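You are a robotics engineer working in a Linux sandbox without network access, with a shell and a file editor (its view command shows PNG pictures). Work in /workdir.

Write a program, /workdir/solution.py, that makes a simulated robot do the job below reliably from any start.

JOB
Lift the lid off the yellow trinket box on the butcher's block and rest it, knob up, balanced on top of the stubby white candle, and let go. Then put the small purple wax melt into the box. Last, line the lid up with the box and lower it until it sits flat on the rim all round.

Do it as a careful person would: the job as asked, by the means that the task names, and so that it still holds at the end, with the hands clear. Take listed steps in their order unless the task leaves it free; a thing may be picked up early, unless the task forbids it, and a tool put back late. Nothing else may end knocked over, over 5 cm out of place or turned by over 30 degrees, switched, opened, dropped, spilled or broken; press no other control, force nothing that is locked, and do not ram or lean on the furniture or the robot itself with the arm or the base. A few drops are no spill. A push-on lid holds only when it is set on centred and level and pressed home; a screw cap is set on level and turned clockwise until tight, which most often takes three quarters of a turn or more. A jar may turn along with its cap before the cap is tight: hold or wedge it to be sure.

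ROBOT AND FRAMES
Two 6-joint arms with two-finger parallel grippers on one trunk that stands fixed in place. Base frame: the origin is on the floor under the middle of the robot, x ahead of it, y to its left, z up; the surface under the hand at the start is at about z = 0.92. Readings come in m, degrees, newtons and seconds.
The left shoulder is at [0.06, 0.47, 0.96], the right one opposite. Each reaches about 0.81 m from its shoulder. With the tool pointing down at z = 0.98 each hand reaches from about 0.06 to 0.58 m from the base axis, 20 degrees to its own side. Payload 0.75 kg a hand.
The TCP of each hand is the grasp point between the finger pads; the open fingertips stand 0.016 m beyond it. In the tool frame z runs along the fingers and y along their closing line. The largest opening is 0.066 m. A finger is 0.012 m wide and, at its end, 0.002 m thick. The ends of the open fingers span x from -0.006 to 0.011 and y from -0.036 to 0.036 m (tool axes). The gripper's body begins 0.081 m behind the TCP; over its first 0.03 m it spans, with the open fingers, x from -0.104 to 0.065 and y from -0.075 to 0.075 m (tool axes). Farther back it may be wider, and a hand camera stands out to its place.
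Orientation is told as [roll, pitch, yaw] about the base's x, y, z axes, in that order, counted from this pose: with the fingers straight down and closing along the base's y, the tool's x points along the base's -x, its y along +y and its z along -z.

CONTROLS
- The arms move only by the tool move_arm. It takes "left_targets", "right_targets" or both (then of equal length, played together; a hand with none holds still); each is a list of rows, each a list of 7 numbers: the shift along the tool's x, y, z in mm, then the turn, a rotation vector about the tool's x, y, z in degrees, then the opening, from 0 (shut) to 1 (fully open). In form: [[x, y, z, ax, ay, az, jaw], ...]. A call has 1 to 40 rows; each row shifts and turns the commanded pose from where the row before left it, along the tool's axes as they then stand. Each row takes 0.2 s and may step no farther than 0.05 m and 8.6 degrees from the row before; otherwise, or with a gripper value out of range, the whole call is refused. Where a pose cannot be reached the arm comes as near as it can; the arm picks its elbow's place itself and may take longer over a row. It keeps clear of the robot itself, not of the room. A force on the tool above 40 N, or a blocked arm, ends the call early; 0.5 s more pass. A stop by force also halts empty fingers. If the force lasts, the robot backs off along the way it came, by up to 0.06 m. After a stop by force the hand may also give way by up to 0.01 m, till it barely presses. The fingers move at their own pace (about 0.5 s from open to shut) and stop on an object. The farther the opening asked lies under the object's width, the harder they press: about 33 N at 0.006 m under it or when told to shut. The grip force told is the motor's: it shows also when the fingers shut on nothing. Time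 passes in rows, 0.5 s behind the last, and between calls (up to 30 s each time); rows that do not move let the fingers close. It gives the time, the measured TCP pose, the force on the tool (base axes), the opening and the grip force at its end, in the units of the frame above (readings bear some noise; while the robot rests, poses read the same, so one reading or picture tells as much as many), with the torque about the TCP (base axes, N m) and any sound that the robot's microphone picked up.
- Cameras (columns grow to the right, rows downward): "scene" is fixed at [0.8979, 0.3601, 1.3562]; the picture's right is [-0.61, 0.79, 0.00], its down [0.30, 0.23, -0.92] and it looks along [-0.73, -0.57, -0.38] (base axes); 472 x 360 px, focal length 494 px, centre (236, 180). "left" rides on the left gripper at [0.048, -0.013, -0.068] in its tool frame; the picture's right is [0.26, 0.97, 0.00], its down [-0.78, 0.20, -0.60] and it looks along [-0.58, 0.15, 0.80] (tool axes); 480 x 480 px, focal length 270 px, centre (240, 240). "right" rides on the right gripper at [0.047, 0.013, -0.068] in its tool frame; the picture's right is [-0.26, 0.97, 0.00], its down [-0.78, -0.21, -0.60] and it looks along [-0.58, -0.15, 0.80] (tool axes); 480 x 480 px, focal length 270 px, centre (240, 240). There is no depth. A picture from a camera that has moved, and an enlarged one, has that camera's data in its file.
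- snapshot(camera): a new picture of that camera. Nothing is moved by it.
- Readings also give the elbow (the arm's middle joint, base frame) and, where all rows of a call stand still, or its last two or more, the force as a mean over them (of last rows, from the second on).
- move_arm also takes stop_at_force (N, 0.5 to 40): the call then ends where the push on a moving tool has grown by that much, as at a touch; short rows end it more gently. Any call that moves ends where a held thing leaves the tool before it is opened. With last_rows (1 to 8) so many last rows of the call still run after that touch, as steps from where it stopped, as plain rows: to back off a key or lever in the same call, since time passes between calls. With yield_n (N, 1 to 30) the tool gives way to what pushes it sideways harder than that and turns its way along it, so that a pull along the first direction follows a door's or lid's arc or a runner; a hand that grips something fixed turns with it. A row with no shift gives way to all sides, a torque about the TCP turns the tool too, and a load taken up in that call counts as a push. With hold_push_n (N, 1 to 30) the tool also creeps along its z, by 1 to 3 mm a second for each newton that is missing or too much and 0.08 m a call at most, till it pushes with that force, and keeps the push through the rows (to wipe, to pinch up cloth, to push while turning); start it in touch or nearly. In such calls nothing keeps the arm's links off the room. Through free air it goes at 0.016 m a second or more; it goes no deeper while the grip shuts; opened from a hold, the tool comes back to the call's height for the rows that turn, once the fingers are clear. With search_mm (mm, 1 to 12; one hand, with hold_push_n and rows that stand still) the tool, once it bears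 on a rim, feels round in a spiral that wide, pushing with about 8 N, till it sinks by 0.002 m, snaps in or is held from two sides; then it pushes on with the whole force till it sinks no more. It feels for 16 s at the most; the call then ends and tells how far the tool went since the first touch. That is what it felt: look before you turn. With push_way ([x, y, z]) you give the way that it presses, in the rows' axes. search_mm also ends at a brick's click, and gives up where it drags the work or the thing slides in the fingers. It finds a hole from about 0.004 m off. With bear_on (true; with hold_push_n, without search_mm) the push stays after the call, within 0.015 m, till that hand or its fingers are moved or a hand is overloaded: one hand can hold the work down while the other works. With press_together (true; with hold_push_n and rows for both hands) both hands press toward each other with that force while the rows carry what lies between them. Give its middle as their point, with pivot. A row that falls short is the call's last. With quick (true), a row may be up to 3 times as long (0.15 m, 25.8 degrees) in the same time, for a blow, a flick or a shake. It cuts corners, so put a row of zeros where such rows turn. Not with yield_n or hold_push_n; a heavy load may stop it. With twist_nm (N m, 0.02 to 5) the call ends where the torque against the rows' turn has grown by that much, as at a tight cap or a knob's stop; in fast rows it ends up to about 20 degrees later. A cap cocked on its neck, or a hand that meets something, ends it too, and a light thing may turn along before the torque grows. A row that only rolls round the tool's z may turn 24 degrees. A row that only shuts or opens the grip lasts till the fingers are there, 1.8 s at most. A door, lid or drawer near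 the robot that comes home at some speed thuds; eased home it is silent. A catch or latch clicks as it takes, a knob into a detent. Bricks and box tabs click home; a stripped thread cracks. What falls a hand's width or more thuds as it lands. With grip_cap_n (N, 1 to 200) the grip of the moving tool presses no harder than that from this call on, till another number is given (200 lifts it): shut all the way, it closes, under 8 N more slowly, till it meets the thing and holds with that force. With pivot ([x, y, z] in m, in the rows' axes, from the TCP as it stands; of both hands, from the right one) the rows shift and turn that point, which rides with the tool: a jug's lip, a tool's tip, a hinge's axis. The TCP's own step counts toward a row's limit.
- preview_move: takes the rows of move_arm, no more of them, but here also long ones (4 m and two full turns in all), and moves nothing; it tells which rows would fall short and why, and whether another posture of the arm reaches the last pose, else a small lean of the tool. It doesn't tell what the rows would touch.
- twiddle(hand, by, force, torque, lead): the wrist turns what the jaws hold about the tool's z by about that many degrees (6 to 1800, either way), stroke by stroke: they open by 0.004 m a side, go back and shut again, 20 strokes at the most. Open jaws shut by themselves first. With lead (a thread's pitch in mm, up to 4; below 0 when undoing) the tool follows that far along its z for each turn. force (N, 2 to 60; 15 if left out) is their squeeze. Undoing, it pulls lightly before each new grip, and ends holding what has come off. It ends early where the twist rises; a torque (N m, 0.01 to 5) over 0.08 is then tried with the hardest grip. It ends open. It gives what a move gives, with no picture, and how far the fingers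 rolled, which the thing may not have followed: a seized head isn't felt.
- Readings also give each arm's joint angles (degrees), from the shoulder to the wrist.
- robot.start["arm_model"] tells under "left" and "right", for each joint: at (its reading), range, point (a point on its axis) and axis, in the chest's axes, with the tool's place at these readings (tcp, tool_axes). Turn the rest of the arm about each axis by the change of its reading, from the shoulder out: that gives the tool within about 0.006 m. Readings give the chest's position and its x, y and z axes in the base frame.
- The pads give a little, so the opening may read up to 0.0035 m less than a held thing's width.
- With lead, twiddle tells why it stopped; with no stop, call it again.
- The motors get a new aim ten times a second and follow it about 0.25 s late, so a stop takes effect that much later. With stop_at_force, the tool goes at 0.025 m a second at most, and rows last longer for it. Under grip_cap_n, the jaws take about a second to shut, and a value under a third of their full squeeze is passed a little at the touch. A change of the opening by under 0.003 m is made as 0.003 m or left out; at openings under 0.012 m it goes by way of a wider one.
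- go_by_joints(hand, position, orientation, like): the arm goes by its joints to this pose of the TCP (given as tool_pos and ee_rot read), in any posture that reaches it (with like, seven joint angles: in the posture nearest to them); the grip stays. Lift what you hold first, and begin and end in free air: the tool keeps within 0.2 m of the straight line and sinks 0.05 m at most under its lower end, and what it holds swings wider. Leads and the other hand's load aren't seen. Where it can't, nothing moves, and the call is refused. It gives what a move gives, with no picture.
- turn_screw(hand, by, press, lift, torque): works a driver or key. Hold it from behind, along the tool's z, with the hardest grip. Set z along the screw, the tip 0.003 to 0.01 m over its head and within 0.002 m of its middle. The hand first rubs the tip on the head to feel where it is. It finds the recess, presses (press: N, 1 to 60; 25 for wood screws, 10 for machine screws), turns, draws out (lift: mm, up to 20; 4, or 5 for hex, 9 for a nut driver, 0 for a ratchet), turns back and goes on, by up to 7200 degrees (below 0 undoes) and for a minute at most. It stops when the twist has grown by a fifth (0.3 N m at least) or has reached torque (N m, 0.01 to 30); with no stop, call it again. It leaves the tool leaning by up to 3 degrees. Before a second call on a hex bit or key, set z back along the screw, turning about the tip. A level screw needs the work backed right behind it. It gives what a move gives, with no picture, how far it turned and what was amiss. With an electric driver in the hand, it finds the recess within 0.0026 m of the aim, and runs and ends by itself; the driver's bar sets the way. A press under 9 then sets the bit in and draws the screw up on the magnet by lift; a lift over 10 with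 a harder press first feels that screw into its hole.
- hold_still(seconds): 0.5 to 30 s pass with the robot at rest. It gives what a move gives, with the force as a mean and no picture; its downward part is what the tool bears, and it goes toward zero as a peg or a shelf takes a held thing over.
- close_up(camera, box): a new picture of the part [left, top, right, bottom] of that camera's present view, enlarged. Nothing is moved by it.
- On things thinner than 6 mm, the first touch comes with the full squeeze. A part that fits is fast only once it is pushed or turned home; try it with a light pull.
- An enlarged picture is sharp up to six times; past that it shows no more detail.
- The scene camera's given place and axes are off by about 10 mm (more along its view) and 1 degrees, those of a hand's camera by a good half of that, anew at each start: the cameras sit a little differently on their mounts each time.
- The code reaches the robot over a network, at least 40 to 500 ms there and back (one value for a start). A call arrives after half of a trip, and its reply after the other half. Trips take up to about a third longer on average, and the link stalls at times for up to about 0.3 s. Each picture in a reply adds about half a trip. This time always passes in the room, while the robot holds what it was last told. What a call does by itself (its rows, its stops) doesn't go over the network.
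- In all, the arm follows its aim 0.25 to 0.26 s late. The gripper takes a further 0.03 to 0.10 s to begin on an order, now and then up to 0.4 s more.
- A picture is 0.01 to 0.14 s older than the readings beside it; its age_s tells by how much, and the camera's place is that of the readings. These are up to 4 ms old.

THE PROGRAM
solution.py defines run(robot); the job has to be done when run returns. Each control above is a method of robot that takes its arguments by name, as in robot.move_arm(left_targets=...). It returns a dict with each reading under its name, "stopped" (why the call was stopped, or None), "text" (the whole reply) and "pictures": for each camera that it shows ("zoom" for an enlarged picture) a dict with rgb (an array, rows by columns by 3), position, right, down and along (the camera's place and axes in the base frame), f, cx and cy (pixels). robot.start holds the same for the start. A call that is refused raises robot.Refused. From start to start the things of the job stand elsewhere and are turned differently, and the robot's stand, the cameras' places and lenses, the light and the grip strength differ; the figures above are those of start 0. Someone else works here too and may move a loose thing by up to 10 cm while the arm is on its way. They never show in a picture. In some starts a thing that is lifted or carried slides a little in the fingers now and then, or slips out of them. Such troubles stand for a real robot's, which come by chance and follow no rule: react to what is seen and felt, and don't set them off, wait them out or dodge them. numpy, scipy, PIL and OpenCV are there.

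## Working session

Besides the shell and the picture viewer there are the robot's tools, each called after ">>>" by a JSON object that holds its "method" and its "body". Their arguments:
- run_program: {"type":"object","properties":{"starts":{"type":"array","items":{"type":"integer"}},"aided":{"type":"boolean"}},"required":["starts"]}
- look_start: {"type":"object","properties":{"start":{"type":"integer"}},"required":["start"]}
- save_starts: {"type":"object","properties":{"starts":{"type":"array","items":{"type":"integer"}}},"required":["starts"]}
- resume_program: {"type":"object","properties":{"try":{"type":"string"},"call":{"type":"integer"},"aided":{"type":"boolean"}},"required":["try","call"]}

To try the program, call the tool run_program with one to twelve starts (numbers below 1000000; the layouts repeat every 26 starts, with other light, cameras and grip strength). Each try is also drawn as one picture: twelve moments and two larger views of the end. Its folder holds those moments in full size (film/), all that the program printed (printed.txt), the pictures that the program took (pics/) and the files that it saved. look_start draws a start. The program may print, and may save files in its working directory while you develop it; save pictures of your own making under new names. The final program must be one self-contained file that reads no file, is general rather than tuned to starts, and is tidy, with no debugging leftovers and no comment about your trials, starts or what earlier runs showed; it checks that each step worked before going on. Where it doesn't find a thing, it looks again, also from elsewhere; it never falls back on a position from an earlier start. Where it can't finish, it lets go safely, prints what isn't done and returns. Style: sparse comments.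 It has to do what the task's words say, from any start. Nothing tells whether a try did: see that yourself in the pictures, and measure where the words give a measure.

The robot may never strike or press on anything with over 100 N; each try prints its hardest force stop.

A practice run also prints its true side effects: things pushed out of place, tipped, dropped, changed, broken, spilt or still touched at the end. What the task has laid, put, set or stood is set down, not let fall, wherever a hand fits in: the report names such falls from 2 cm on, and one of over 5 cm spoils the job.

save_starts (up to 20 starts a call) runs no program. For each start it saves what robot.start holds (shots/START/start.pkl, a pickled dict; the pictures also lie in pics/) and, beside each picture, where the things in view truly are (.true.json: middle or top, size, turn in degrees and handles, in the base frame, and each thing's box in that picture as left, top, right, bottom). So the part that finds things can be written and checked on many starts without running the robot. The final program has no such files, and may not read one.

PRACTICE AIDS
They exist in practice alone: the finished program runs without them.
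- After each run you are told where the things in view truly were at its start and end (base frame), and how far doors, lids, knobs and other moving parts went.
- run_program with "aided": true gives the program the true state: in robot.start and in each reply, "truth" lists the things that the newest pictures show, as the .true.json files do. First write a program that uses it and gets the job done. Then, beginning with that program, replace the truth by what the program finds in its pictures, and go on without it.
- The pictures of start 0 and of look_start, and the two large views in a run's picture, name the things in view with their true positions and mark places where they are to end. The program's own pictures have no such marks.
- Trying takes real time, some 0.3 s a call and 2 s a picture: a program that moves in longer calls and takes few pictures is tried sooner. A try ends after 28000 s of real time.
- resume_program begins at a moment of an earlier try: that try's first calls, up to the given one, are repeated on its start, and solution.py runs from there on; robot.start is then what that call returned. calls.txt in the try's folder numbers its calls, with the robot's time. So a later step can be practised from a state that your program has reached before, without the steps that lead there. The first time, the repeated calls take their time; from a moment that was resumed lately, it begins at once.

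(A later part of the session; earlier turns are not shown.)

```bash
cd /workdir && ls . src dev && cat mk.sh && cat src/s1_geom.py src/s2_rig.py
```

```text
.:
__pycache__
dev
mk.sh
pics
runs
shots
solution.py
src
start0
v.png
v2.png

dev:
007_start0.pkl
007_start1.pkl
007_start10.pkl
007_start12.pkl
007_start15.pkl
007_start17.pkl
007_start18.pkl
007_start19.pkl
007_start24.pkl
007_start25.pkl
007_start5.pkl
007_start7.pkl
a1.pkl
a1.py
a2.py
a3.py
a4.py
ba.py
e2.py
e3.py
e4.py
e5.py
e6.py
e7.py
err.py
mont.py
play.npy
reach.py
sfm.py
shape.py
t.py
t10.py
t2.py
t3.py
t4.py
t5.py
t6.py
t7.py
t8.py
t9.py
tab.py
util.py
vis.py

src:
kin.py
mv0.py
rec.py
s1_geom.py
s2_rig.py
s3_shapes.py
s4_fit.py
s5_arm.py
s6_job.py
#!/bin/bash
# usage: mk.sh [extra files]  -> solution.py
cd /workdir; cat src/s[0-9]_*.py "$@" > solution.py; python -m py_compile solution.py
"""Trinket box: lid onto the candle, wax melt into the box, lid back onto the box."""
from collections import namedtuple
from functools import lru_cache
from itertools import product

import cv2
import numpy as np
from scipy.linalg import eigvalsh
from scipy.ndimage import uniform_filter1d
from scipy.spatial import ConvexHull, cKDTree

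TABLE = 0.92
UP = np.array([0.0, 0.0, 1.0])
DOWN = np.diag([-1.0, 1.0, -1.0])
JOINTS = [0, 1, 3, 4, 5, 6]
SIDES = ("left", "right")
MM = 0.001
DEG = np.pi / 180
norm = np.linalg.norm


class Setback(Exception):
    """A step went wrong and can be tried again."""


class GiveUp(Exception):
    """The job cannot be finished."""


# ---------------------------------------------------------------- geometry

def rot(v):
    return cv2.Rodrigues(np.asarray(v, float))[0]


def rotvec(R):
    return cv2.Rodrigues(np.ascontiguousarray(R))[0].ravel()


def pose(R, p):
    T = np.eye(4)
    T[:3, :3], T[:3, 3] = R, p
    return T


def inv(T):
    return pose(T[:3, :3].T, -T[:3, :3].T @ T[:3, 3])


def apply(T, points):
    return np.asarray(points) @ T[:3, :3].T + T[:3, 3]


def nudged(T, twist):
    return pose(rot(twist[3:]) @ T[:3, :3], T[:3, 3] + twist[:3])


def lifted(T, height):
    return pose(T[:3, :3], T[:3, 3] + UP * height)


def gap(A, B):
    """The twist that takes pose A to pose B."""
    return np.r_[B[:3, 3] - A[:3, 3], rotvec(B[:3, :3] @ A[:3, :3].T)]


def axes_pose(axes, position):
    u, _, vt = np.linalg.svd(np.column_stack(axes))
    return pose(u @ vt, position)


def direction(heading, rise):
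    return np.array([np.cos(heading) * np.cos(rise), np.sin(heading) * np.cos(rise), np.sin(rise)])


def standing(x, y, z=TABLE, yaw=0.0):
    return pose(rot(UP * yaw), [x, y, z])


def yaw_of(T):
    return np.arctan2(T[1, 0], T[0, 0])


def tilt_of(T):
    return np.arccos(np.clip(T[2, 2], -1, 1))


def wrap(angle, period=2 * np.pi):
    return (angle + period / 2) % period - period / 2


def tool_pose(position, heading, lean):
    """Fingers down, leaning by `lean` so that they point toward `heading`."""
    return pose(rot(UP * heading) @ rot([0, -lean, 0]) @ DOWN, position)


def read_pose(reply, side):
    roll, pitch, yaw = np.radians(reply[side + "_ee_rot"])
    return pose(rot([0, 0, yaw]) @ rot([0, pitch, 0]) @ rot([roll, 0, 0]) @ DOWN, reply[side + "_tool_pos"])


def picture_pose(picture):
    return axes_pose([picture[k] for k in ("right", "down", "along")], picture["position"])


class Chain:
    """Kinematics of one arm, as its motors see it."""

    def __init__(self, start, side):
        model = start["arm_model"][side]
        chest = axes_pose(start["chest axes"], start["chest position"])
        self.at = np.radians(model["at"])[JOINTS]
        self.range = np.radians(model["range"])[JOINTS]
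        axis = np.array(model["axis"])[JOINTS] @ chest[:3, :3].T
        self.axis = axis / norm(axis, axis=1, keepdims=True)
        self.point = apply(chest, model["point"])[JOINTS]
        self.home = chest @ axes_pose(model["tool_axes"], model["tcp"])
        self.side, self.shoulder = side, self.point[1]
        self.hand = norm(self.home[:3, 3] - self.point[4])
        self.length = norm(self.point[2] - self.point[1]) + norm(self.point[4] - self.point[2])

    def links(self, q):
        R, t, axes, points = np.eye(3), np.zeros(3), [], []
        for a, p, turn in zip(self.axis, self.point, q - self.at):
            axes.append(R @ a)
            points.append(R @ p + t)
            R = R @ rot(a * turn)
            t = points[-1] - R @ p
        return pose(R, t) @ self.home, np.array(axes), np.array(points)

    def fk(self, q):
        return self.links(q)[0]

    def jacobian(self, q):
        T, axes, points = self.links(q)
        return T, np.vstack([np.cross(axes, T[:3, 3] - points).T, axes.T])

    def ik(self, goal, q):
        """Joint angles near q for that pose, and whether they reach it."""
        weight = np.array([1, 1, 1, 0.3, 0.3, 0.3])
        for _ in range(40):
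            T, J = self.jacobian(q)
            e = gap(T, goal) * weight
            if norm(e) < 2e-5:
                return q, True
            J *= weight[:, None]
            step = np.linalg.solve(J.T @ J + 2e-5 * np.eye(6), J.T @ e)
            q = np.clip(q + step * min(1, 0.3 / np.abs(step).max()), *self.range.T)
        return q, False

    def reading(self, reply):
        """The joint angles of a reply, sharpened by its finer tool pose."""
        q = np.radians(reply[self.side + "_joint angles"])[JOINTS]
        T, J = self.jacobian(q)
        weight = np.array([6, 6, 6, 1, 1, 1])
        J *= weight[:, None]
        return q + np.linalg.solve(J.T @ J + np.eye(6), J.T @ (weight * gap(T, read_pose(reply, self.side))))

    def bends(self, T):
        """Elbow, wrist and the share of its length that the arm stretches, for that tool pose."""
        wrist = T[:3, 3] - self.hand * T[:3, 2]
        reach = wrist - self.shoulder
        span = norm(reach) / self.length
        rise = np.arcsin(reach[2] / norm(reach)) - np.arccos(min(span, 1))
        return wrist - direction(self.bearing(wrist), rise) * self.length / 2, wrist, span

    def bearing(self, point):
        return np.arctan2(*(point[:2] - self.shoulder[:2])[::-1])

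    def polar(self, bearing, radius, z):
        return np.r_[self.shoulder[:2] + radius * direction(bearing, 0)[:2], z]


# ---------------------------------------------------------------- calibration

class View:
    """One picture. Its pose T is the calibrated one."""

    def __init__(self, rig, camera, picture, hands):
        self.rig, self.camera, self.hands = rig, camera, hands
        self.rgb = np.ascontiguousarray(picture["rgb"][..., :3])
        self.f = picture["f"]
        self.centre = np.array([picture["cx"], picture["cy"]]) - 0.5
        self.size = np.array(self.rgb.shape[1::-1])
        self.given = picture_pose(picture)
        self.slack = np.zeros(6)
        self.q = None
        if camera in SIDES:
            self.q = rig.chain[camera].ik(self.given @ inv(rig.mount[camera]), hands[camera][0])[0]
        self.stamp = -1

    @property
    def T(self):
        if self.stamp != self.rig.stamp:
            self.pose, self.stamp = nudged(self.rig.camera_pose(self)[0], self.slack), self.rig.stamp
        return self.pose

    def robot_solids(self):
        return [solid for side, (q, width) in self.hands.items() for solid in arm_solids(
            self.rig.chain[side], self.rig.tool(side, self.q if side == self.camera else q), width)
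            if side != self.camera or solid[0] not in PALM]

    def project(self, points):
        local = apply(inv(self.T), points)
        return local[..., :2] / np.maximum(local[..., 2:], 1e-3) * self.f + self.centre, local[..., 2]

    def rays(self, pixels):
        return np.c_[(pixels - self.centre) / self.f, np.ones(len(pixels))]

    def inside(self, pixels, margin=0):
        return ((pixels >= margin) & (pixels <= self.size - 1 - margin)).all(axis=-1)

    def on_plane(self, image, z, step):
        """The image as seen on the level plane at z over the work area; also the grid-to-picture map."""
        grid = np.array([[step, 0, AREA[0, 0]], [0, step, AREA[0, 1]], [0, 0, z]]) - np.outer(self.T[:3, 3], UP)
        H = np.array([[self.f, 0, self.centre[0]], [0, self.f, self.centre[1]], [0, 0, 1]]) @ self.T[:3, :3].T @ grid
        nx, ny = np.round((AREA[1] - AREA[0]) / step).astype(int)
        flat = cv2.warpPerspective(image, H, (nx, ny), flags=cv2.INTER_LINEAR | cv2.WARP_INVERSE_MAP)
        flat[H[2, 0] * np.arange(nx) + H[2, 1] * np.arange(ny)[:, None] + H[2, 2] < 0.02] = 0
        return flat, H


AREA = np.array([[0.15, -0.5], [0.85, 0.6]])


class Rig:
    """Errors of the joints, arm bases and camera mounts, found by matching the wood's pattern between views."""

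    ARM_SPREAD = np.r_[np.array([1, 1, 1, 2.5, 2.5, 2.5]) * DEG, [6 * MM] * 3, [0.4 * DEG] * 3,
                       [5 * MM] * 3, [0.6 * DEG] * 3, [0.5 * DEG] * 3]
    SCENE_SPREAD = np.r_[[12 * MM] * 3, [1 * DEG] * 3]
    VIEW_SPREAD = np.r_[[0.2 * MM] * 3, [0.03 * DEG] * 3]

    def __init__(self, start):
        self.chain = {s: Chain(start, s) for s in SIDES}
        self.mount = {s: inv(self.chain[s].home) @ picture_pose(start["pictures"][s]) for s in SIDES}
        n = len(self.ARM_SPREAD)
        self.part = {"left": slice(0, n), "right": slice(n, 2 * n), "scene": slice(2 * n, 2 * n + 6)}
        self.spread = np.r_[self.ARM_SPREAD, self.ARM_SPREAD, self.SCENE_SPREAD]
        self.x = np.zeros(len(self.spread))
        self.views, self.pairs, self.stamp = [], [], 0
        self.sift, self.matcher = cv2.SIFT_create(1500, contrastThreshold=0.015), cv2.BFMatcher()

    @staticmethod
    def levers(q):
        """Roughly how gravity loads the shoulder, the elbow and the wrist."""
        forearm = q[1] + q[2]
        return np.array([np.sin(q[1]), np.sin(forearm), np.sin(forearm + q[4]) * np.cos(q[3])])

    def base(self, side):
        shoulder = standing(*self.chain[side].shoulder)
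        return nudged(shoulder, self.x[self.part[side]][6:12]) @ inv(shoulder)

    def links(self, side, q):
        x, chain = self.x[self.part[side]], self.chain[side]
        q = q + x[:6] + np.r_[0, x[18:20] * self.levers(q)[:2], 0, x[20] * self.levers(q)[2], 0]
        base = self.base(side)
        T, axes, points = chain.links(q)
        return base @ T, axes @ base[:3, :3].T, apply(base, points)

    def tool(self, side, q):
        return self.links(side, q)[0]

    def joints(self, side, goal, q):
        """Motor angles near q that truly bring the tool to that pose, and whether they do."""
        chain = self.chain[side]
        for _ in range(3):
            q, reached = chain.ik(goal @ inv(self.tool(side, q)) @ chain.fk(q), q)
        return q, reached

    def eye(self, side, q):
        return self.tool(side, q) @ nudged(self.mount[side], self.x[self.part[side]][12:18])

    def camera_pose(self, view):
        """A view's pose and how it changes with the errors of its camera."""
        x = self.x[self.part[view.camera]]
        if view.camera == "scene":
            return nudged(view.given, x), np.eye(6)
        tool, axes, points = self.links(view.camera, view.q)
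        T = self.eye(view.camera, view.q)
        place, R = T[:3, 3], tool[:3, :3]
        J = np.zeros((6, len(x)))
        J[:3, :6], J[3:, :6] = np.cross(axes, place - points).T, axes.T
        J[:, 6:12] = np.eye(6)
        J[:3, 9:12] = np.cross(np.eye(3), place - points[1]).T
        J[:3, 12:15] = J[3:, 15:18] = R
        J[:, 18:] = J[:, [1, 2, 4]] * self.levers(view.q)
        return T, J

    def features(self, view):
        grey = cv2.cvtColor(view.rgb, cv2.COLOR_RGB2GRAY)
        hue, sat, val = cv2.split(cv2.cvtColor(cv2.GaussianBlur(view.rgb, (0, 0), 1), cv2.COLOR_RGB2HSV))
        wood = ((hue < 20) | (hue > 165)) & (val > 40) & (sat > 30)
        wood = cv2.erode(wood.astype(np.uint8) * 255, np.ones((5, 5)))
        flat, H = view.on_plane(grey, TABLE, MM)
        mask = (view.on_plane(wood, TABLE, MM)[0] > 200).astype(np.uint8)
        keys, codes = self.sift.detectAndCompute(flat, mask)
        if len(keys) < 20:
            return None
        spots = np.array([k.pt for k in keys]) - 0.25
        pixels = np.c_[spots, np.ones(len(spots))] @ H.T
        return spots * MM, view.rays(pixels[:, :2] / pixels[:, 2:]), codes

    def add(self, view):
        view.marks = self.features(view)
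        if view.marks is None:
            return
        for i, other in enumerate(self.views):
            if view.camera == other.camera == "scene":
                continue
            near = self.matcher.knnMatch(other.marks[2], view.marks[2], k=2)
            m = np.array([(a.queryIdx, a.trainIdx) for a, b in near if a.distance < 0.8 * b.distance], int)
            m = m.reshape(-1, 2)
            m = m[norm(other.marks[0][m[:, 0]] - view.marks[0][m[:, 1]], axis=1) < 0.12]
            if len(m) < 10:
                continue
            H, good = cv2.findHomography(other.marks[0][m[:, 0]], view.marks[0][m[:, 1]], cv2.RANSAC, 1.5 * MM)
            if H is not None and good.sum() >= 10:
                m = m[good.ravel() > 0]
                m = m[np.linspace(0, len(m) - 1, min(len(m), 40)).astype(int)]
                self.pairs.append((i, len(self.views), other.marks[1][m[:, 0]], view.marks[1][m[:, 1]]))
        self.views.append(view)

    @staticmethod
    def landing(view, rays):
        """Where rays meet the table, how that moves with the camera, and its covariance."""
        d = rays @ view.T[:3, :3].T
        arm = d * ((TABLE - view.T[2, 3]) / np.minimum(d[:, 2], -0.05))[:, None]
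        P = np.concatenate([np.broadcast_to(np.eye(2), (len(d), 2, 2)), -arm[:, :2, None] / arm[:, 2:, None]], 2)
        turn = np.cross(arm[:, None, :], P)
        cover = turn @ turn.transpose(0, 2, 1) * (0.4 / view.f) ** 2 + np.eye(2) * (0.15 * MM) ** 2
        return view.T[:2, 3] + arm[:, :2], np.concatenate([P, turn], 2), cover

    def solve(self, widths=(6, 3, 2)):
        n, count = len(self.x), len(self.views)
        spread = np.r_[self.spread, np.concatenate(
            [self.VIEW_SPREAD * (1 if v.camera in SIDES else 0.01) for v in self.views])]
        for width in widths:
            A, b = np.zeros((6 * count, 6 * count)), np.zeros(6 * count)
            self.support = dict.fromkeys(self.part, 0)
            for i, j, rays_i, rays_j in self.pairs:
                xi, Ji, Ci = self.landing(self.views[i], rays_i)
                xj, Jj, Cj = self.landing(self.views[j], rays_j)
                e, J, W = (xi - xj)[..., None], np.concatenate([Ji, -Jj], 2), np.linalg.inv(Ci + Cj)
                misfit = e.transpose(0, 2, 1) @ W @ e
                JW = J.transpose(0, 2, 1) @ W / (1 + misfit / width ** 2) / 3
                k = np.r_[6 * i:6 * i + 6, 6 * j:6 * j + 6]
                A[np.ix_(k, k)] += (JW @ J).sum(0)
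                b[k] += (JW @ e).sum(0).ravel()
                for v in (self.views[i], self.views[j]):
                    self.support[v.camera] += int((misfit < 6).sum())
            G = np.c_[np.zeros((6 * count, n)), np.eye(6 * count)]
            for i, v in enumerate(self.views):
                G[6 * i:6 * i + 6, self.part[v.camera]] = self.camera_pose(v)[1]
            G *= spread
            z = np.concatenate([self.x] + [v.slack for v in self.views]) / spread
            z = spread * (z - np.linalg.solve(G.T @ A @ G + np.eye(len(z)), G.T @ b + z))
            self.x, self.stamp = z[:n], self.stamp + 1
            for i, v in enumerate(self.views):
                v.slack = z[n + 6 * i:n + 6 * i + 6]
```

```bash
cd /workdir && cat src/s3_shapes.py src/s4_fit.py
```

```text
# ---------------------------------------------------------------- shapes

class Solid:
    """A convex part of a thing or of the robot, given in mm."""

    def __init__(self, points, colour=None):
        points = np.asarray(points) * MM
        hull = ConvexHull(points)
        self.points, self.colour = points[hull.vertices], colour
        self.planes = np.unique(hull.equations.round(5), axis=0)
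        self.sides = points[hull.simplices[:, [0, 1, 1, 2, 2, 0]].reshape(-1, 2)]

    @lru_cache(None)
    def skin(self, spacing):
        points = np.vstack([np.linspace(a, b, 2 + int(norm(b - a) / spacing)) for a, b in self.sides])
        return points[np.unique((points / spacing * 2).round(), axis=0, return_index=True)[1]]

    def crossing(self, eye, points, margin):
        """For sight lines through the points: where they enter the solid (1 is the point itself), or inf."""
        rate = (points - eye) @ self.planes[:, :3].T
        t = (margin - self.planes[:, :3] @ eye - self.planes[:, 3]) / np.where(rate == 0, 1e-12, rate)
        enter, leave = np.where(rate < 0, t, -np.inf).max(1), np.where(rate >= 0, t, np.inf).min(1)
        return np.where((enter < leave) & (leave > 0), enter, np.inf)


class Turned(Solid):
    """A profile of (radius, height) swept round a rectangle with half sides `core`; open above if it has a wall."""

    def __init__(self, profile, colour, core=(0, 0), base=0, wall=0):
        angle = (np.arange(24) + 0.5) * np.pi / 12
        around = np.c_[np.cos(angle), np.sin(angle)]
        rings = [np.c_[np.sign(around) * core + r * around, np.full(24, base + z)] for r, z in profile]
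        super().__init__(np.vstack(rings), colour)
        self.core, self.radius, self.wall = np.array(core) * MM, max(r for r, _ in profile) * MM, wall * MM
        self.low, self.high = self.points[:, 2].min(), self.points[:, 2].max()

    def sideways(self, points):
        d = np.abs(points[..., :2]) - self.core
        return norm(np.maximum(d, 0), axis=-1) + np.minimum(d.max(-1), 0) - self.radius

    def distance(self, points):
        """How far the points are from the solid and from the space beneath it."""
        side, level = self.sideways(points), points[:, 2] - self.high
        if self.wall:
            side = np.maximum(side, -side - self.wall)
        return np.hypot(np.maximum(side, 0), np.maximum(level, 0)) + np.minimum(np.maximum(side, level), 0)

    def crossing(self, eye, points, margin):
        enter = super().crossing(eye, points, margin)
        if self.wall:
            mouth = eye + (points - eye) * ((self.high - eye[2]) / (points[:, 2:] - eye[2] + 1e-12))
            enter[np.maximum(self.sideways(mouth), self.sideways(points)) < -self.wall - margin] = np.inf
        return enter


def rounded(radius, low, high, edge):
    angle = np.linspace(0, np.pi / 2, 5)
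    r, z = radius - edge + edge * np.cos(angle), edge * np.sin(angle) - edge
    return list(zip(r, low - z)) + list(zip(r, high + z))


def corners(x, y, z):
    return [[a, b, c] for a in x for b in y for c in z]


def ramp(value, low, high):
    return np.clip((value - low) / (high - low), 0, 1)


def yellow(rgb):
    r, g, b = np.moveaxis(rgb, -1, 0)
    hue = (g - b) / np.maximum(r - b, 1)
    bright = ramp(hue, 0.56, 0.68) * ramp(g - b, 25, 55) * ramp(g - r, 25, 10)
    deep = ramp(hue, 0.36, 0.46) * ramp(b / np.maximum(g, 1), 0.42, 0.26) * ramp(r, 25, 50) * ramp(g - r, 0, -8)
    return np.maximum(bright, deep)


def purple(rgb):
    r, g, b = np.moveaxis(rgb, -1, 0)
    return ramp((np.minimum(r, b) - g) / (rgb.max(-1) + 60), 0.03, 0.08)


def white(rgb):
    r, g, b = np.moveaxis(rgb, -1, 0)
    top = rgb.max(-1)
    return ramp(rgb.min(-1) / (top + 1), 0.5, 0.72) * ramp(top, 70, 120) * ramp(g - (r + b) / 2, -7, -2)


def brown(rgb):
    return ramp(rgb[..., 1], 150, 110) * ramp(rgb[..., 0] - rgb[..., 2], 2, 12) * (1 - yellow(rgb))


def lid_parts(base):
    """Slab, knob and stem, counted from the underside of the plug."""
    return [Turned(rounded(6, 5.4, 18.8, 5.1), yellow, (61.4, 34.2), base),
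            Turned(rounded(8.6, 28, 35, 3.4), brown, base=base),
            Turned([(3.8, 18.8), (3.8, 29)], brown, base=base)]


BOX = Turned([(10, 0), (14.4, 4.5), (14.4, 39), (13.4, 40)], yellow, (50.3, 23), wall=4.5)
CANDLE = Turned([(18.9, 0), (18.9, 82.6), (18.2, 84.3), (16.5, 85)], white)
MELT = Turned([(14.5, 0), (16.8, 12.4), (15.8, 13.5)], purple)
LID_SEAT, BOX_FLOOR = 35 * MM, 4 * MM

FINGERTIP = 16 * MM
FINGER = np.array(corners((-6, 6), (0, 2), [16]) + corners((-12, 25), [0], (-55, -81))
                  + corners((-22, 27), (8, 26), (-55, -81)))
FINGERS = [(k, Solid(FINGER * [1, k, 1])) for k in (1, -1)]
PALM = [Solid(corners(*spans)) for spans in (
    ((-24, 24), (-70, 70), (-102, -81)),
    ((-32, 32), (-30, 30), (-225, -100)),
    ((-104, -30), (-28, 28), (-135, -81)),
    ((30, 65), (-30, 30), (-111, -62)))]
LIMB = Solid(corners((-40, 40), (-40, 40), (-30, 330)))
FINGER_SKIN = [(k, finger.skin(4 * MM)) for k, finger in FINGERS]
PALM_SKIN = np.vstack([part.skin(20 * MM) for part in PALM])


def finger_points(width):
    return np.vstack([skin + [0, k * width / 2, 0] for k, skin in FINGER_SKIN])


def arm_solids(chain, T, width):
    elbow, wrist, _ = chain.bends(T)
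    across = direction(chain.bearing(wrist) + np.pi / 2, 0)
    limbs = [(LIMB, axes_pose([across, np.cross(b - a, across), b - a], a))
             for a, b in ((elbow, wrist), (chain.shoulder, elbow))]
    fingers = [(finger, T @ standing(0, k * width / 2, 0)) for k, finger in FINGERS]
    return fingers + [(part, T) for part in PALM] + limbs


def clearance(points, solids):
    return min((solid.distance(apply(inv(T), points)).min() for solid, T in solids), default=1.0)


class Thing:
    """`freedom`: how far its pose may be off (mm, degrees). `grasp`: pad and fingertip heights, jaw gaps (mm)."""

    def __init__(self, name, parts, freedom, grasp=(0, 0, 0, 0, 0)):
        self.name, self.parts, self.body, self.T = name, parts, parts[0], None
        self.freedom = np.maximum(np.array(freedom) * ([MM] * 3 + [DEG] * 3), 1e-5)
        self.pinch, self.tips, self.width, self.gape, self.release = np.array(grasp) * MM

    def solids(self, T=None):
        return [(part, self.T if T is None else T) for part in self.parts]

    @property
    def centre(self):
        return apply(self.T, UP * (self.body.low + self.body.high) / 2)

    def grip(self, heading, lean):
        """The tool's pose in the thing's frame for a pinch across its axis."""
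        depth = FINGERTIP - (self.pinch - self.tips - 6 * MM * np.sin(lean)) / np.cos(lean)
        return tool_pose(UP * self.pinch, heading, lean) @ standing(0, 0, -depth)


# ---------------------------------------------------------------- finding things

def hull_pixels(view, solid, T):
    """The solid's corners that lie on its outline in that view, in order, and their pixels."""
    points = apply(T, solid.points)
    if view.project(points)[1].min() < 0.008:
        points = apply(T, np.linspace(solid.sides[:, 0], solid.sides[:, 1], 9).reshape(-1, 3))
    pixels, depth = view.project(points)
    points, pixels = points[depth > 0.008], pixels[depth > 0.008]
    if len(points) < 4:
        return points[:0], pixels[:0]
    ring = cv2.convexHull(pixels.astype(np.float32), returnPoints=False).ravel()
    return points[np.r_[ring, ring[0]]], pixels[np.r_[ring, ring[0]]]


def silhouette(view, solids):
    mask = np.zeros(view.rgb.shape[:2], np.uint8)
    for solid, T in solids:
        pixels = hull_pixels(view, solid, T)[1]
        if len(pixels):
            cv2.fillConvexPoly(mask, np.clip(pixels, -3e4, 3e4).round().astype(np.int32), 1)
    return cv2.dilate(mask, np.ones((5, 5))) > 0


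def outline(view, solid, T, spacing):
    """Points along the solid's outline in that view, with their pixels and outward normals."""
    points, pixels = hull_pixels(view, solid, T)
    if not len(points):
        return points, pixels, pixels
    along = np.r_[0, np.cumsum(norm(np.diff(points, axis=0), axis=1) + 1e-9)]
    at = np.arange(spacing / 2, along[-1], spacing)
    spots = np.column_stack([np.interp(at, along, points[:, k]) for k in range(3)])
    edge = np.diff(pixels, axis=0)[np.searchsorted(along, at) - 1]
    return spots, view.project(spots)[0], edge[:, ::-1] * [1, -1] / (norm(edge, axis=1, keepdims=True) + 1e-9)


def visible(eye, spots, solids, colour):
    """Which spots are neither hidden nor seen against something of their own colour."""
    seen = np.ones(len(spots), bool)
    for solid, T in solids:
        local = inv(T)
        t = solid.crossing(apply(local, eye), apply(local, spots), 1.0 * MM if solid.colour else 2.0 * MM)
        seen &= np.isinf(t) if solid.colour is colour else t > 1
    return seen


def sample(image, pixels):
    pixels = pixels.astype(np.float32)
    return cv2.remap(image, pixels[..., 0], pixels[..., 1], cv2.INTER_LINEAR, borderMode=cv2.BORDER_REPLICATE) * 1.0


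def edges(view, solid, T, others, reach):
    """Outline points with the offset to the best edge nearby (m at the point) and its strength."""
    spacing = max(1.2 * MM, np.ptp(solid.points, axis=0).max() / 45)
    spots, pixels, normals = outline(view, solid, T, spacing)
    keep = view.inside(pixels, 4)
    if keep.any():
        keep[keep] = visible(view.T[:3, 3], spots[keep], others, solid.colour)
    if keep.sum() < 4:
        return None
    spots, pixels, normals = spots[keep], pixels[keep], normals[keep]
    scale = view.f / view.project(spots)[1]
    step = np.maximum(0.5 / scale, reach / 14)[:, None]
    k = np.arange(-26, 27)
    across = normals[:, None, ::-1] * [1, -1]
    lines = pixels[:, None] + normals[:, None] * (k * step * scale[:, None])[..., None]
    rgb = np.mean([sample(view.rgb, lines + across * side) for side in (-1.2, 0, 1.2)], axis=0)
    tone = np.sqrt(rgb + 8)
    contrast = norm(tone[:, 4:] + tone[:, 3:-1] - tone[:, 1:-3] - tone[:, :-4], axis=-1)[:, 4:-4] / 2
    member = uniform_filter1d(solid.colour(rgb), 5, axis=1)
    falls = np.maximum(member[:, 2:-10] - member[:, 10:-2], 0)
    strength = contrast / (contrast + 2) * (0.15 + falls)
    offset = k[6:-6] * step
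    score = strength * np.exp(-0.5 * (offset / np.maximum(reach * 0.7, 2 * step)) ** 2)
    best = score.argmax(1)[:, None]
    peak = score ** 4 * (np.abs(np.arange(score.shape[1]) - best) <= 3) + 1e-12
    return (spots, pixels, normals, scale, (peak * offset).sum(1) / peak.sum(1),
            np.take_along_axis(strength, best, 1).ravel())


class Fit:
    """Pose of a thing from its outlines in several views.

    `cover` is how many outline points should show its place along the least seen direction,
    `quality` the share of them that lie on a real edge.
    """

    def __init__(self, thing, guess, views, others, freedom, reach=9):
        self.T = guess
        hiders = [view.robot_solids() + others for view in views]
        for width in [w * MM for w in (14, 14, 11, 9, 9, 6, 6, 4, 4, 2.5, 2.5, 1.5, 1, 1) if w <= reach]:
            rows = [self.measure(view, part, width, around + [s for s in thing.solids(self.T) if s[0] is not part])
                    for view, around in zip(views, hiders) for part in thing.parts]
            J, offset, weight, hit = (np.concatenate(column) for column in zip(*rows))
            A = np.diag(1 / freedom ** 2) + J.T @ (J * weight[:, None])
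            self.T = nudged(self.T, np.linalg.solve(A, gap(self.T, guess) / freedom ** 2 + J.T @ (weight * offset)))
        way = J[:, :3][:, freedom[:3] > MM]
        expected = way.T @ way
        self.error = np.sqrt(np.diag(np.linalg.inv(A)))
        self.cover = eigvalsh(expected)[0]
        self.quality = eigvalsh(way[hit].T @ way[hit], expected + 3 * np.eye(len(expected)))[0]

    def measure(self, view, solid, reach, hiders):
        found = edges(view, solid, self.T, hiders, reach)
        if found is None:
            return np.zeros((0, 6)), np.zeros(0), np.zeros(0), np.zeros(0, bool)
        spots, pixels, normals, scale, offset, strength = found
        way = np.c_[normals, -((pixels - view.centre) * normals).sum(1) / view.f] @ view.T[:3, :3].T
        way /= norm(way, axis=1, keepdims=True)
        noise = np.hypot(0.4 * MM, 0.6 / scale)
        weight = strength / noise ** 2 / (1 + (offset / np.maximum(0.6 * reach, noise)) ** 2) ** 2 / 4
        hit = (np.abs(offset) < 2.2 * noise) & (strength > 0.2)
        return np.c_[way, np.cross(spots - self.T[:3, 3], way)], offset, weight, hit


def candidates(thing, views, others, levels, count=3):
    """The upright poses on those levels at which the views show most of the thing's colour."""
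    body, step = thing.body, 4 * MM
    evidence = []
    for view in views:
        vote = 2 * body.colour(cv2.GaussianBlur(view.rgb, (0, 0), 1).astype(np.float32)) - 1
        vote[silhouette(view, view.robot_solids())] = 0
        for solid, T in others:
            vote[silhouette(view, [(solid, T)]) & ((vote > 0) == (solid.colour is body.colour))] = 0
        evidence.append(vote)
    grid = np.dstack(np.meshgrid(*[np.arange(-20, 21) * step] * 2, [0])).reshape(41, 41, 3)
    found = []
    for level in levels:
        heights = level + body.low + (body.high - body.low) * np.array([0.1, 0.37, 0.63, 0.9])
        total = sum(view.on_plane(vote, z, step)[0] for view, vote in zip(views, evidence) for z in heights)
        for yaw in np.arange(0, np.pi, 10 * DEG) if body.core.any() else [0]:
            side = body.sideways(grid @ rot(UP * yaw))
            score = cv2.filter2D(total, -1, (side < 0).astype(np.float32), borderType=cv2.BORDER_CONSTANT)
            for _ in range(count):
                _, best, _, spot = cv2.minMaxLoc(score)
                found.append((best, standing(*(AREA[0] + np.array(spot) * step), level, yaw)))
                cv2.circle(score, spot, 10, -1e9, -1)
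    poses = []
    for score, T in sorted(found, key=lambda item: -item[0]):
        if score > 0 and len(poses) < count and all(norm(gap(T, other)[:3]) > 0.017 for other in poses):
            poses.append(T)
    return poses


def clutter_map(views):
    """Heights over the table, on a 2 mm grid, below which no view looks through to the wood."""
    step, details = 2 * MM, []
    for view in views:
        grey = cv2.GaussianBlur(np.log(view.rgb.mean(axis=2, dtype=np.float32) + 10), (0, 0), 0.8)
        flat = cv2.GaussianBlur(view.on_plane(grey, TABLE, step)[0], (0, 0), 0.8)
        detail = (flat - cv2.GaussianBlur(flat, (0, 0), 2.5)) * cv2.erode((flat > 2).astype(np.uint8), np.ones((17, 17)))
        details.append(detail / np.sqrt(cv2.blur(detail ** 2, (7, 7)).clip(0) + 1e-5))
    energy = [np.sqrt(cv2.blur(d * d, (11, 11)).clip(0)) for d in details]
    bare = [np.zeros(d.shape, np.uint8) for d in details]
    for i, j in zip(*np.triu_indices(len(views), 1)):
        if views[i].camera != views[j].camera:
            alike = cv2.blur(details[i] * details[j], (11, 11)) > 0.7 * energy[i] * energy[j] + 0.02
            bare[i] |= alike
            bare[j] |= alike
    bare = [cv2.erode(cv2.medianBlur(mask, 15), np.ones((3, 3))) for mask in bare]
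    height, filled = np.zeros(bare[0].shape, np.float32), np.ones(bare[0].shape, bool)
    for z in np.arange(1, 11) * 0.01:
        for view, mask in zip(views, bare):
            k = 1 - z / (view.T[2, 3] - TABLE)
            shrink = np.c_[np.eye(2) * k, (view.T[:2, 3] - AREA[0]) / step * (1 - k)]
            filled &= cv2.warpAffine(mask, shrink, mask.shape[::-1], flags=cv2.INTER_NEAREST) == 0
        height[filled] = z
    return cv2.dilate(height, np.ones((5, 5)))
```

```bash
cd /workdir && cat src/s5_arm.py; cat src/rec.py
```

```text
# ---------------------------------------------------------------- moving

OPENING = 66 * MM
MIDDLE = np.array([0.5, 0.03, TABLE])
LONGEST = 0.985


def between(A, B, step, turn):
    """Evenly spaced poses after A up to B."""
    twist = gap(A, B)
    count = int(max(1, np.ceil(norm(twist[:3]) / step), np.ceil(norm(twist[3:]) / turn)))
    return [nudged(A, twist * k / count) for k in range(1, count + 1)]


class Arm:
    """Takes one hand to true poses. Its joints stick, so each is aimed past its goal by its learnt play."""

    PLAY = np.radians([[-0.1, -1.2, -0.35, -0.25, -0.3, -0.25], [0.1, 0.35, 0.3, 0.25, 0.25, 0.25]])

    def __init__(self, robot, rig, side):
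        self.robot, self.rig, self.side, self.chain = robot, rig, side, rig.chain[side]
        self.play, self.jaw = self.PLAY.copy(), 1.0
        self.load = self.held = None
        self.home = self.outlook(0, 0.32, 1.17, 0, 0)
        self.read(robot.start)
        self.sent = self.q

    def outlook(self, swing, radius, z, lean, turn):
        bearing = self.chain.bearing(MIDDLE) + swing * DEG
        return tool_pose(self.chain.polar(bearing, radius, z), bearing + turn * DEG, lean * DEG)

    def read(self, reply):
        self.q, self.width = self.chain.reading(reply), reply[self.side + "_gripper_width"]
        if self.load:
            self.load.T = self.T @ self.held

    @property
    def T(self):
        return self.rig.tool(self.side, self.q)

    def bends(self, T):
        return self.chain.bends(inv(self.rig.base(self.side)) @ T)

    def strain(self, T):
        """How awkward that pose is for the arm; inf if it is out of reach."""
        elbow, wrist, span = self.bends(T)
        forearm, across = (wrist - elbow) / norm(wrist - elbow), direction(self.chain.bearing(wrist) + np.pi / 2, 0)
        bend = np.arccos(forearm @ T[:3, 2])
        twist = abs(np.arctan2(across @ T[:3, 2], np.cross(across, forearm) @ T[:3, 2]))
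        if not (0.5 < span < LONGEST and 22 * DEG < bend < 114 * DEG and twist < 70 * DEG):
            return np.inf
        return (twist / (40 * DEG)) ** 2 + ramp(span, 0.93, LONGEST) ** 2 + ramp(bend, 40 * DEG, 22 * DEG)

    def within_reach(self, T):
        while self.bends(T)[2] > LONGEST:
            T = nudged(T, np.r_[direction(self.chain.bearing(self.bends(T)[1]), 0) * -2 * MM, 0, 0, 0])
        return T

    def points(self, T):
        """Points on the hand, its load and the forearm when the tool is at that pose."""
        points = [finger_points(self.width), PALM_SKIN]
        if self.load:
            points.append(apply(self.held, self.load.body.skin(15 * MM)))
        return np.vstack([apply(T, np.vstack(points)), np.linspace(*self.bends(T)[:2], 8)])

    def play_rows(self, leads, rest):
        """Send the joints through those angles."""
        rows, aim = [], self.chain.fk(self.sent)
        for q in leads:
            for stop in between(aim, self.chain.fk(q), 45 * MM, 8 * DEG):
                step, aim, self.sent = inv(aim) @ stop, stop, q
                rows.append([*(step[:3, 3] / MM).tolist(), *(rotvec(step[:3, :3]) / DEG).tolist(), self.jaw])
        rows += [[0.0] * 6 + [self.jaw]] * rest
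        for first in range(0, len(rows), 40):
            reply = self.robot.move_arm(**{self.side + "_targets": rows[first:first + 40]})
            self.read(reply)
            if reply["stopped"]:
                self.sent = self.q
                raise Setback(f"the {self.side} arm stopped: {reply['stopped']}")

    def follow(self, poses, learn=True):
        q, lead, leads = self.q, self.sent - self.q, []
        for goal in poses:
            ahead = self.rig.joints(self.side, goal, q)[0]
            way = np.clip((ahead - q) / (0.1 * DEG), -1, 1)
            q, lead = ahead, lead + np.abs(way) * (np.where(way > 0, self.play[1], self.play[0]) - lead)
            leads.append(q + lead)
        self.play_rows(leads, 2)
        if learn:
            news = np.abs(way) * (self.sent - self.q - np.where(way > 0, self.play[1], self.play[0]))
            self.play += news * np.where([way < 0, way > 0], 0.7, 0.3)
            self.play = np.clip(self.play, self.PLAY - 1.6 * DEG, self.PLAY + 1.6 * DEG)

    def ease(self, goal, learn=True):
        self.follow(between(self.T, goal, 8 * MM, 2 * DEG), learn)

    def lower(self, goal, tolerance=1.3 * MM):
        """Come down to that pose in ever shorter steps; whether the hand got there."""
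        for attempt in range(11):
            off = gap(goal, self.T)
            slack = 1 + max(0, attempt - 5) / 4
            if max(norm(off[:2]), abs(off[2])) < tolerance * slack and norm(off[3:]) < 0.7 * DEG * slack:
                return
            self.ease(lifted(goal, 0.4 * off[2] if off[2] > 4.5 * MM else 0))
        raise Setback(f"the {self.side} hand does not settle")

    def touch_down(self, goal):
        """Sink until the load is borne."""
        for depth in (1.5 * MM, 2.5 * MM, 3.5 * MM):
            self.ease(lifted(goal, -depth), learn=False)
            if self.T[2, 3] < goal[2, 3] + 0.6 * MM:
                break

    def set_jaws(self, width):
        """Take the strain off the joints, so that they stay put, and move the fingers."""
        self.play_rows([self.q + self.play.mean(0)], 0)
        self.jaw = float(width / OPENING)
        self.play_rows([], 2)
import pickle
class Rec:
    def __init__(self, robot):
        self._r = robot; self.start = robot.start; self.Refused = robot.Refused
        self._f = open('log.pkl', 'wb'); self._put('start', {}, robot.start)
    def _put(self, name, kw, r):
        pickle.dump((name, kw, r), self._f); self._f.flush()
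    def __getattr__(self, name):
        def call(**kw):
            r = getattr(self._r, name)(**kw)
            self._put(name, kw, r)
            return r
        return call
```

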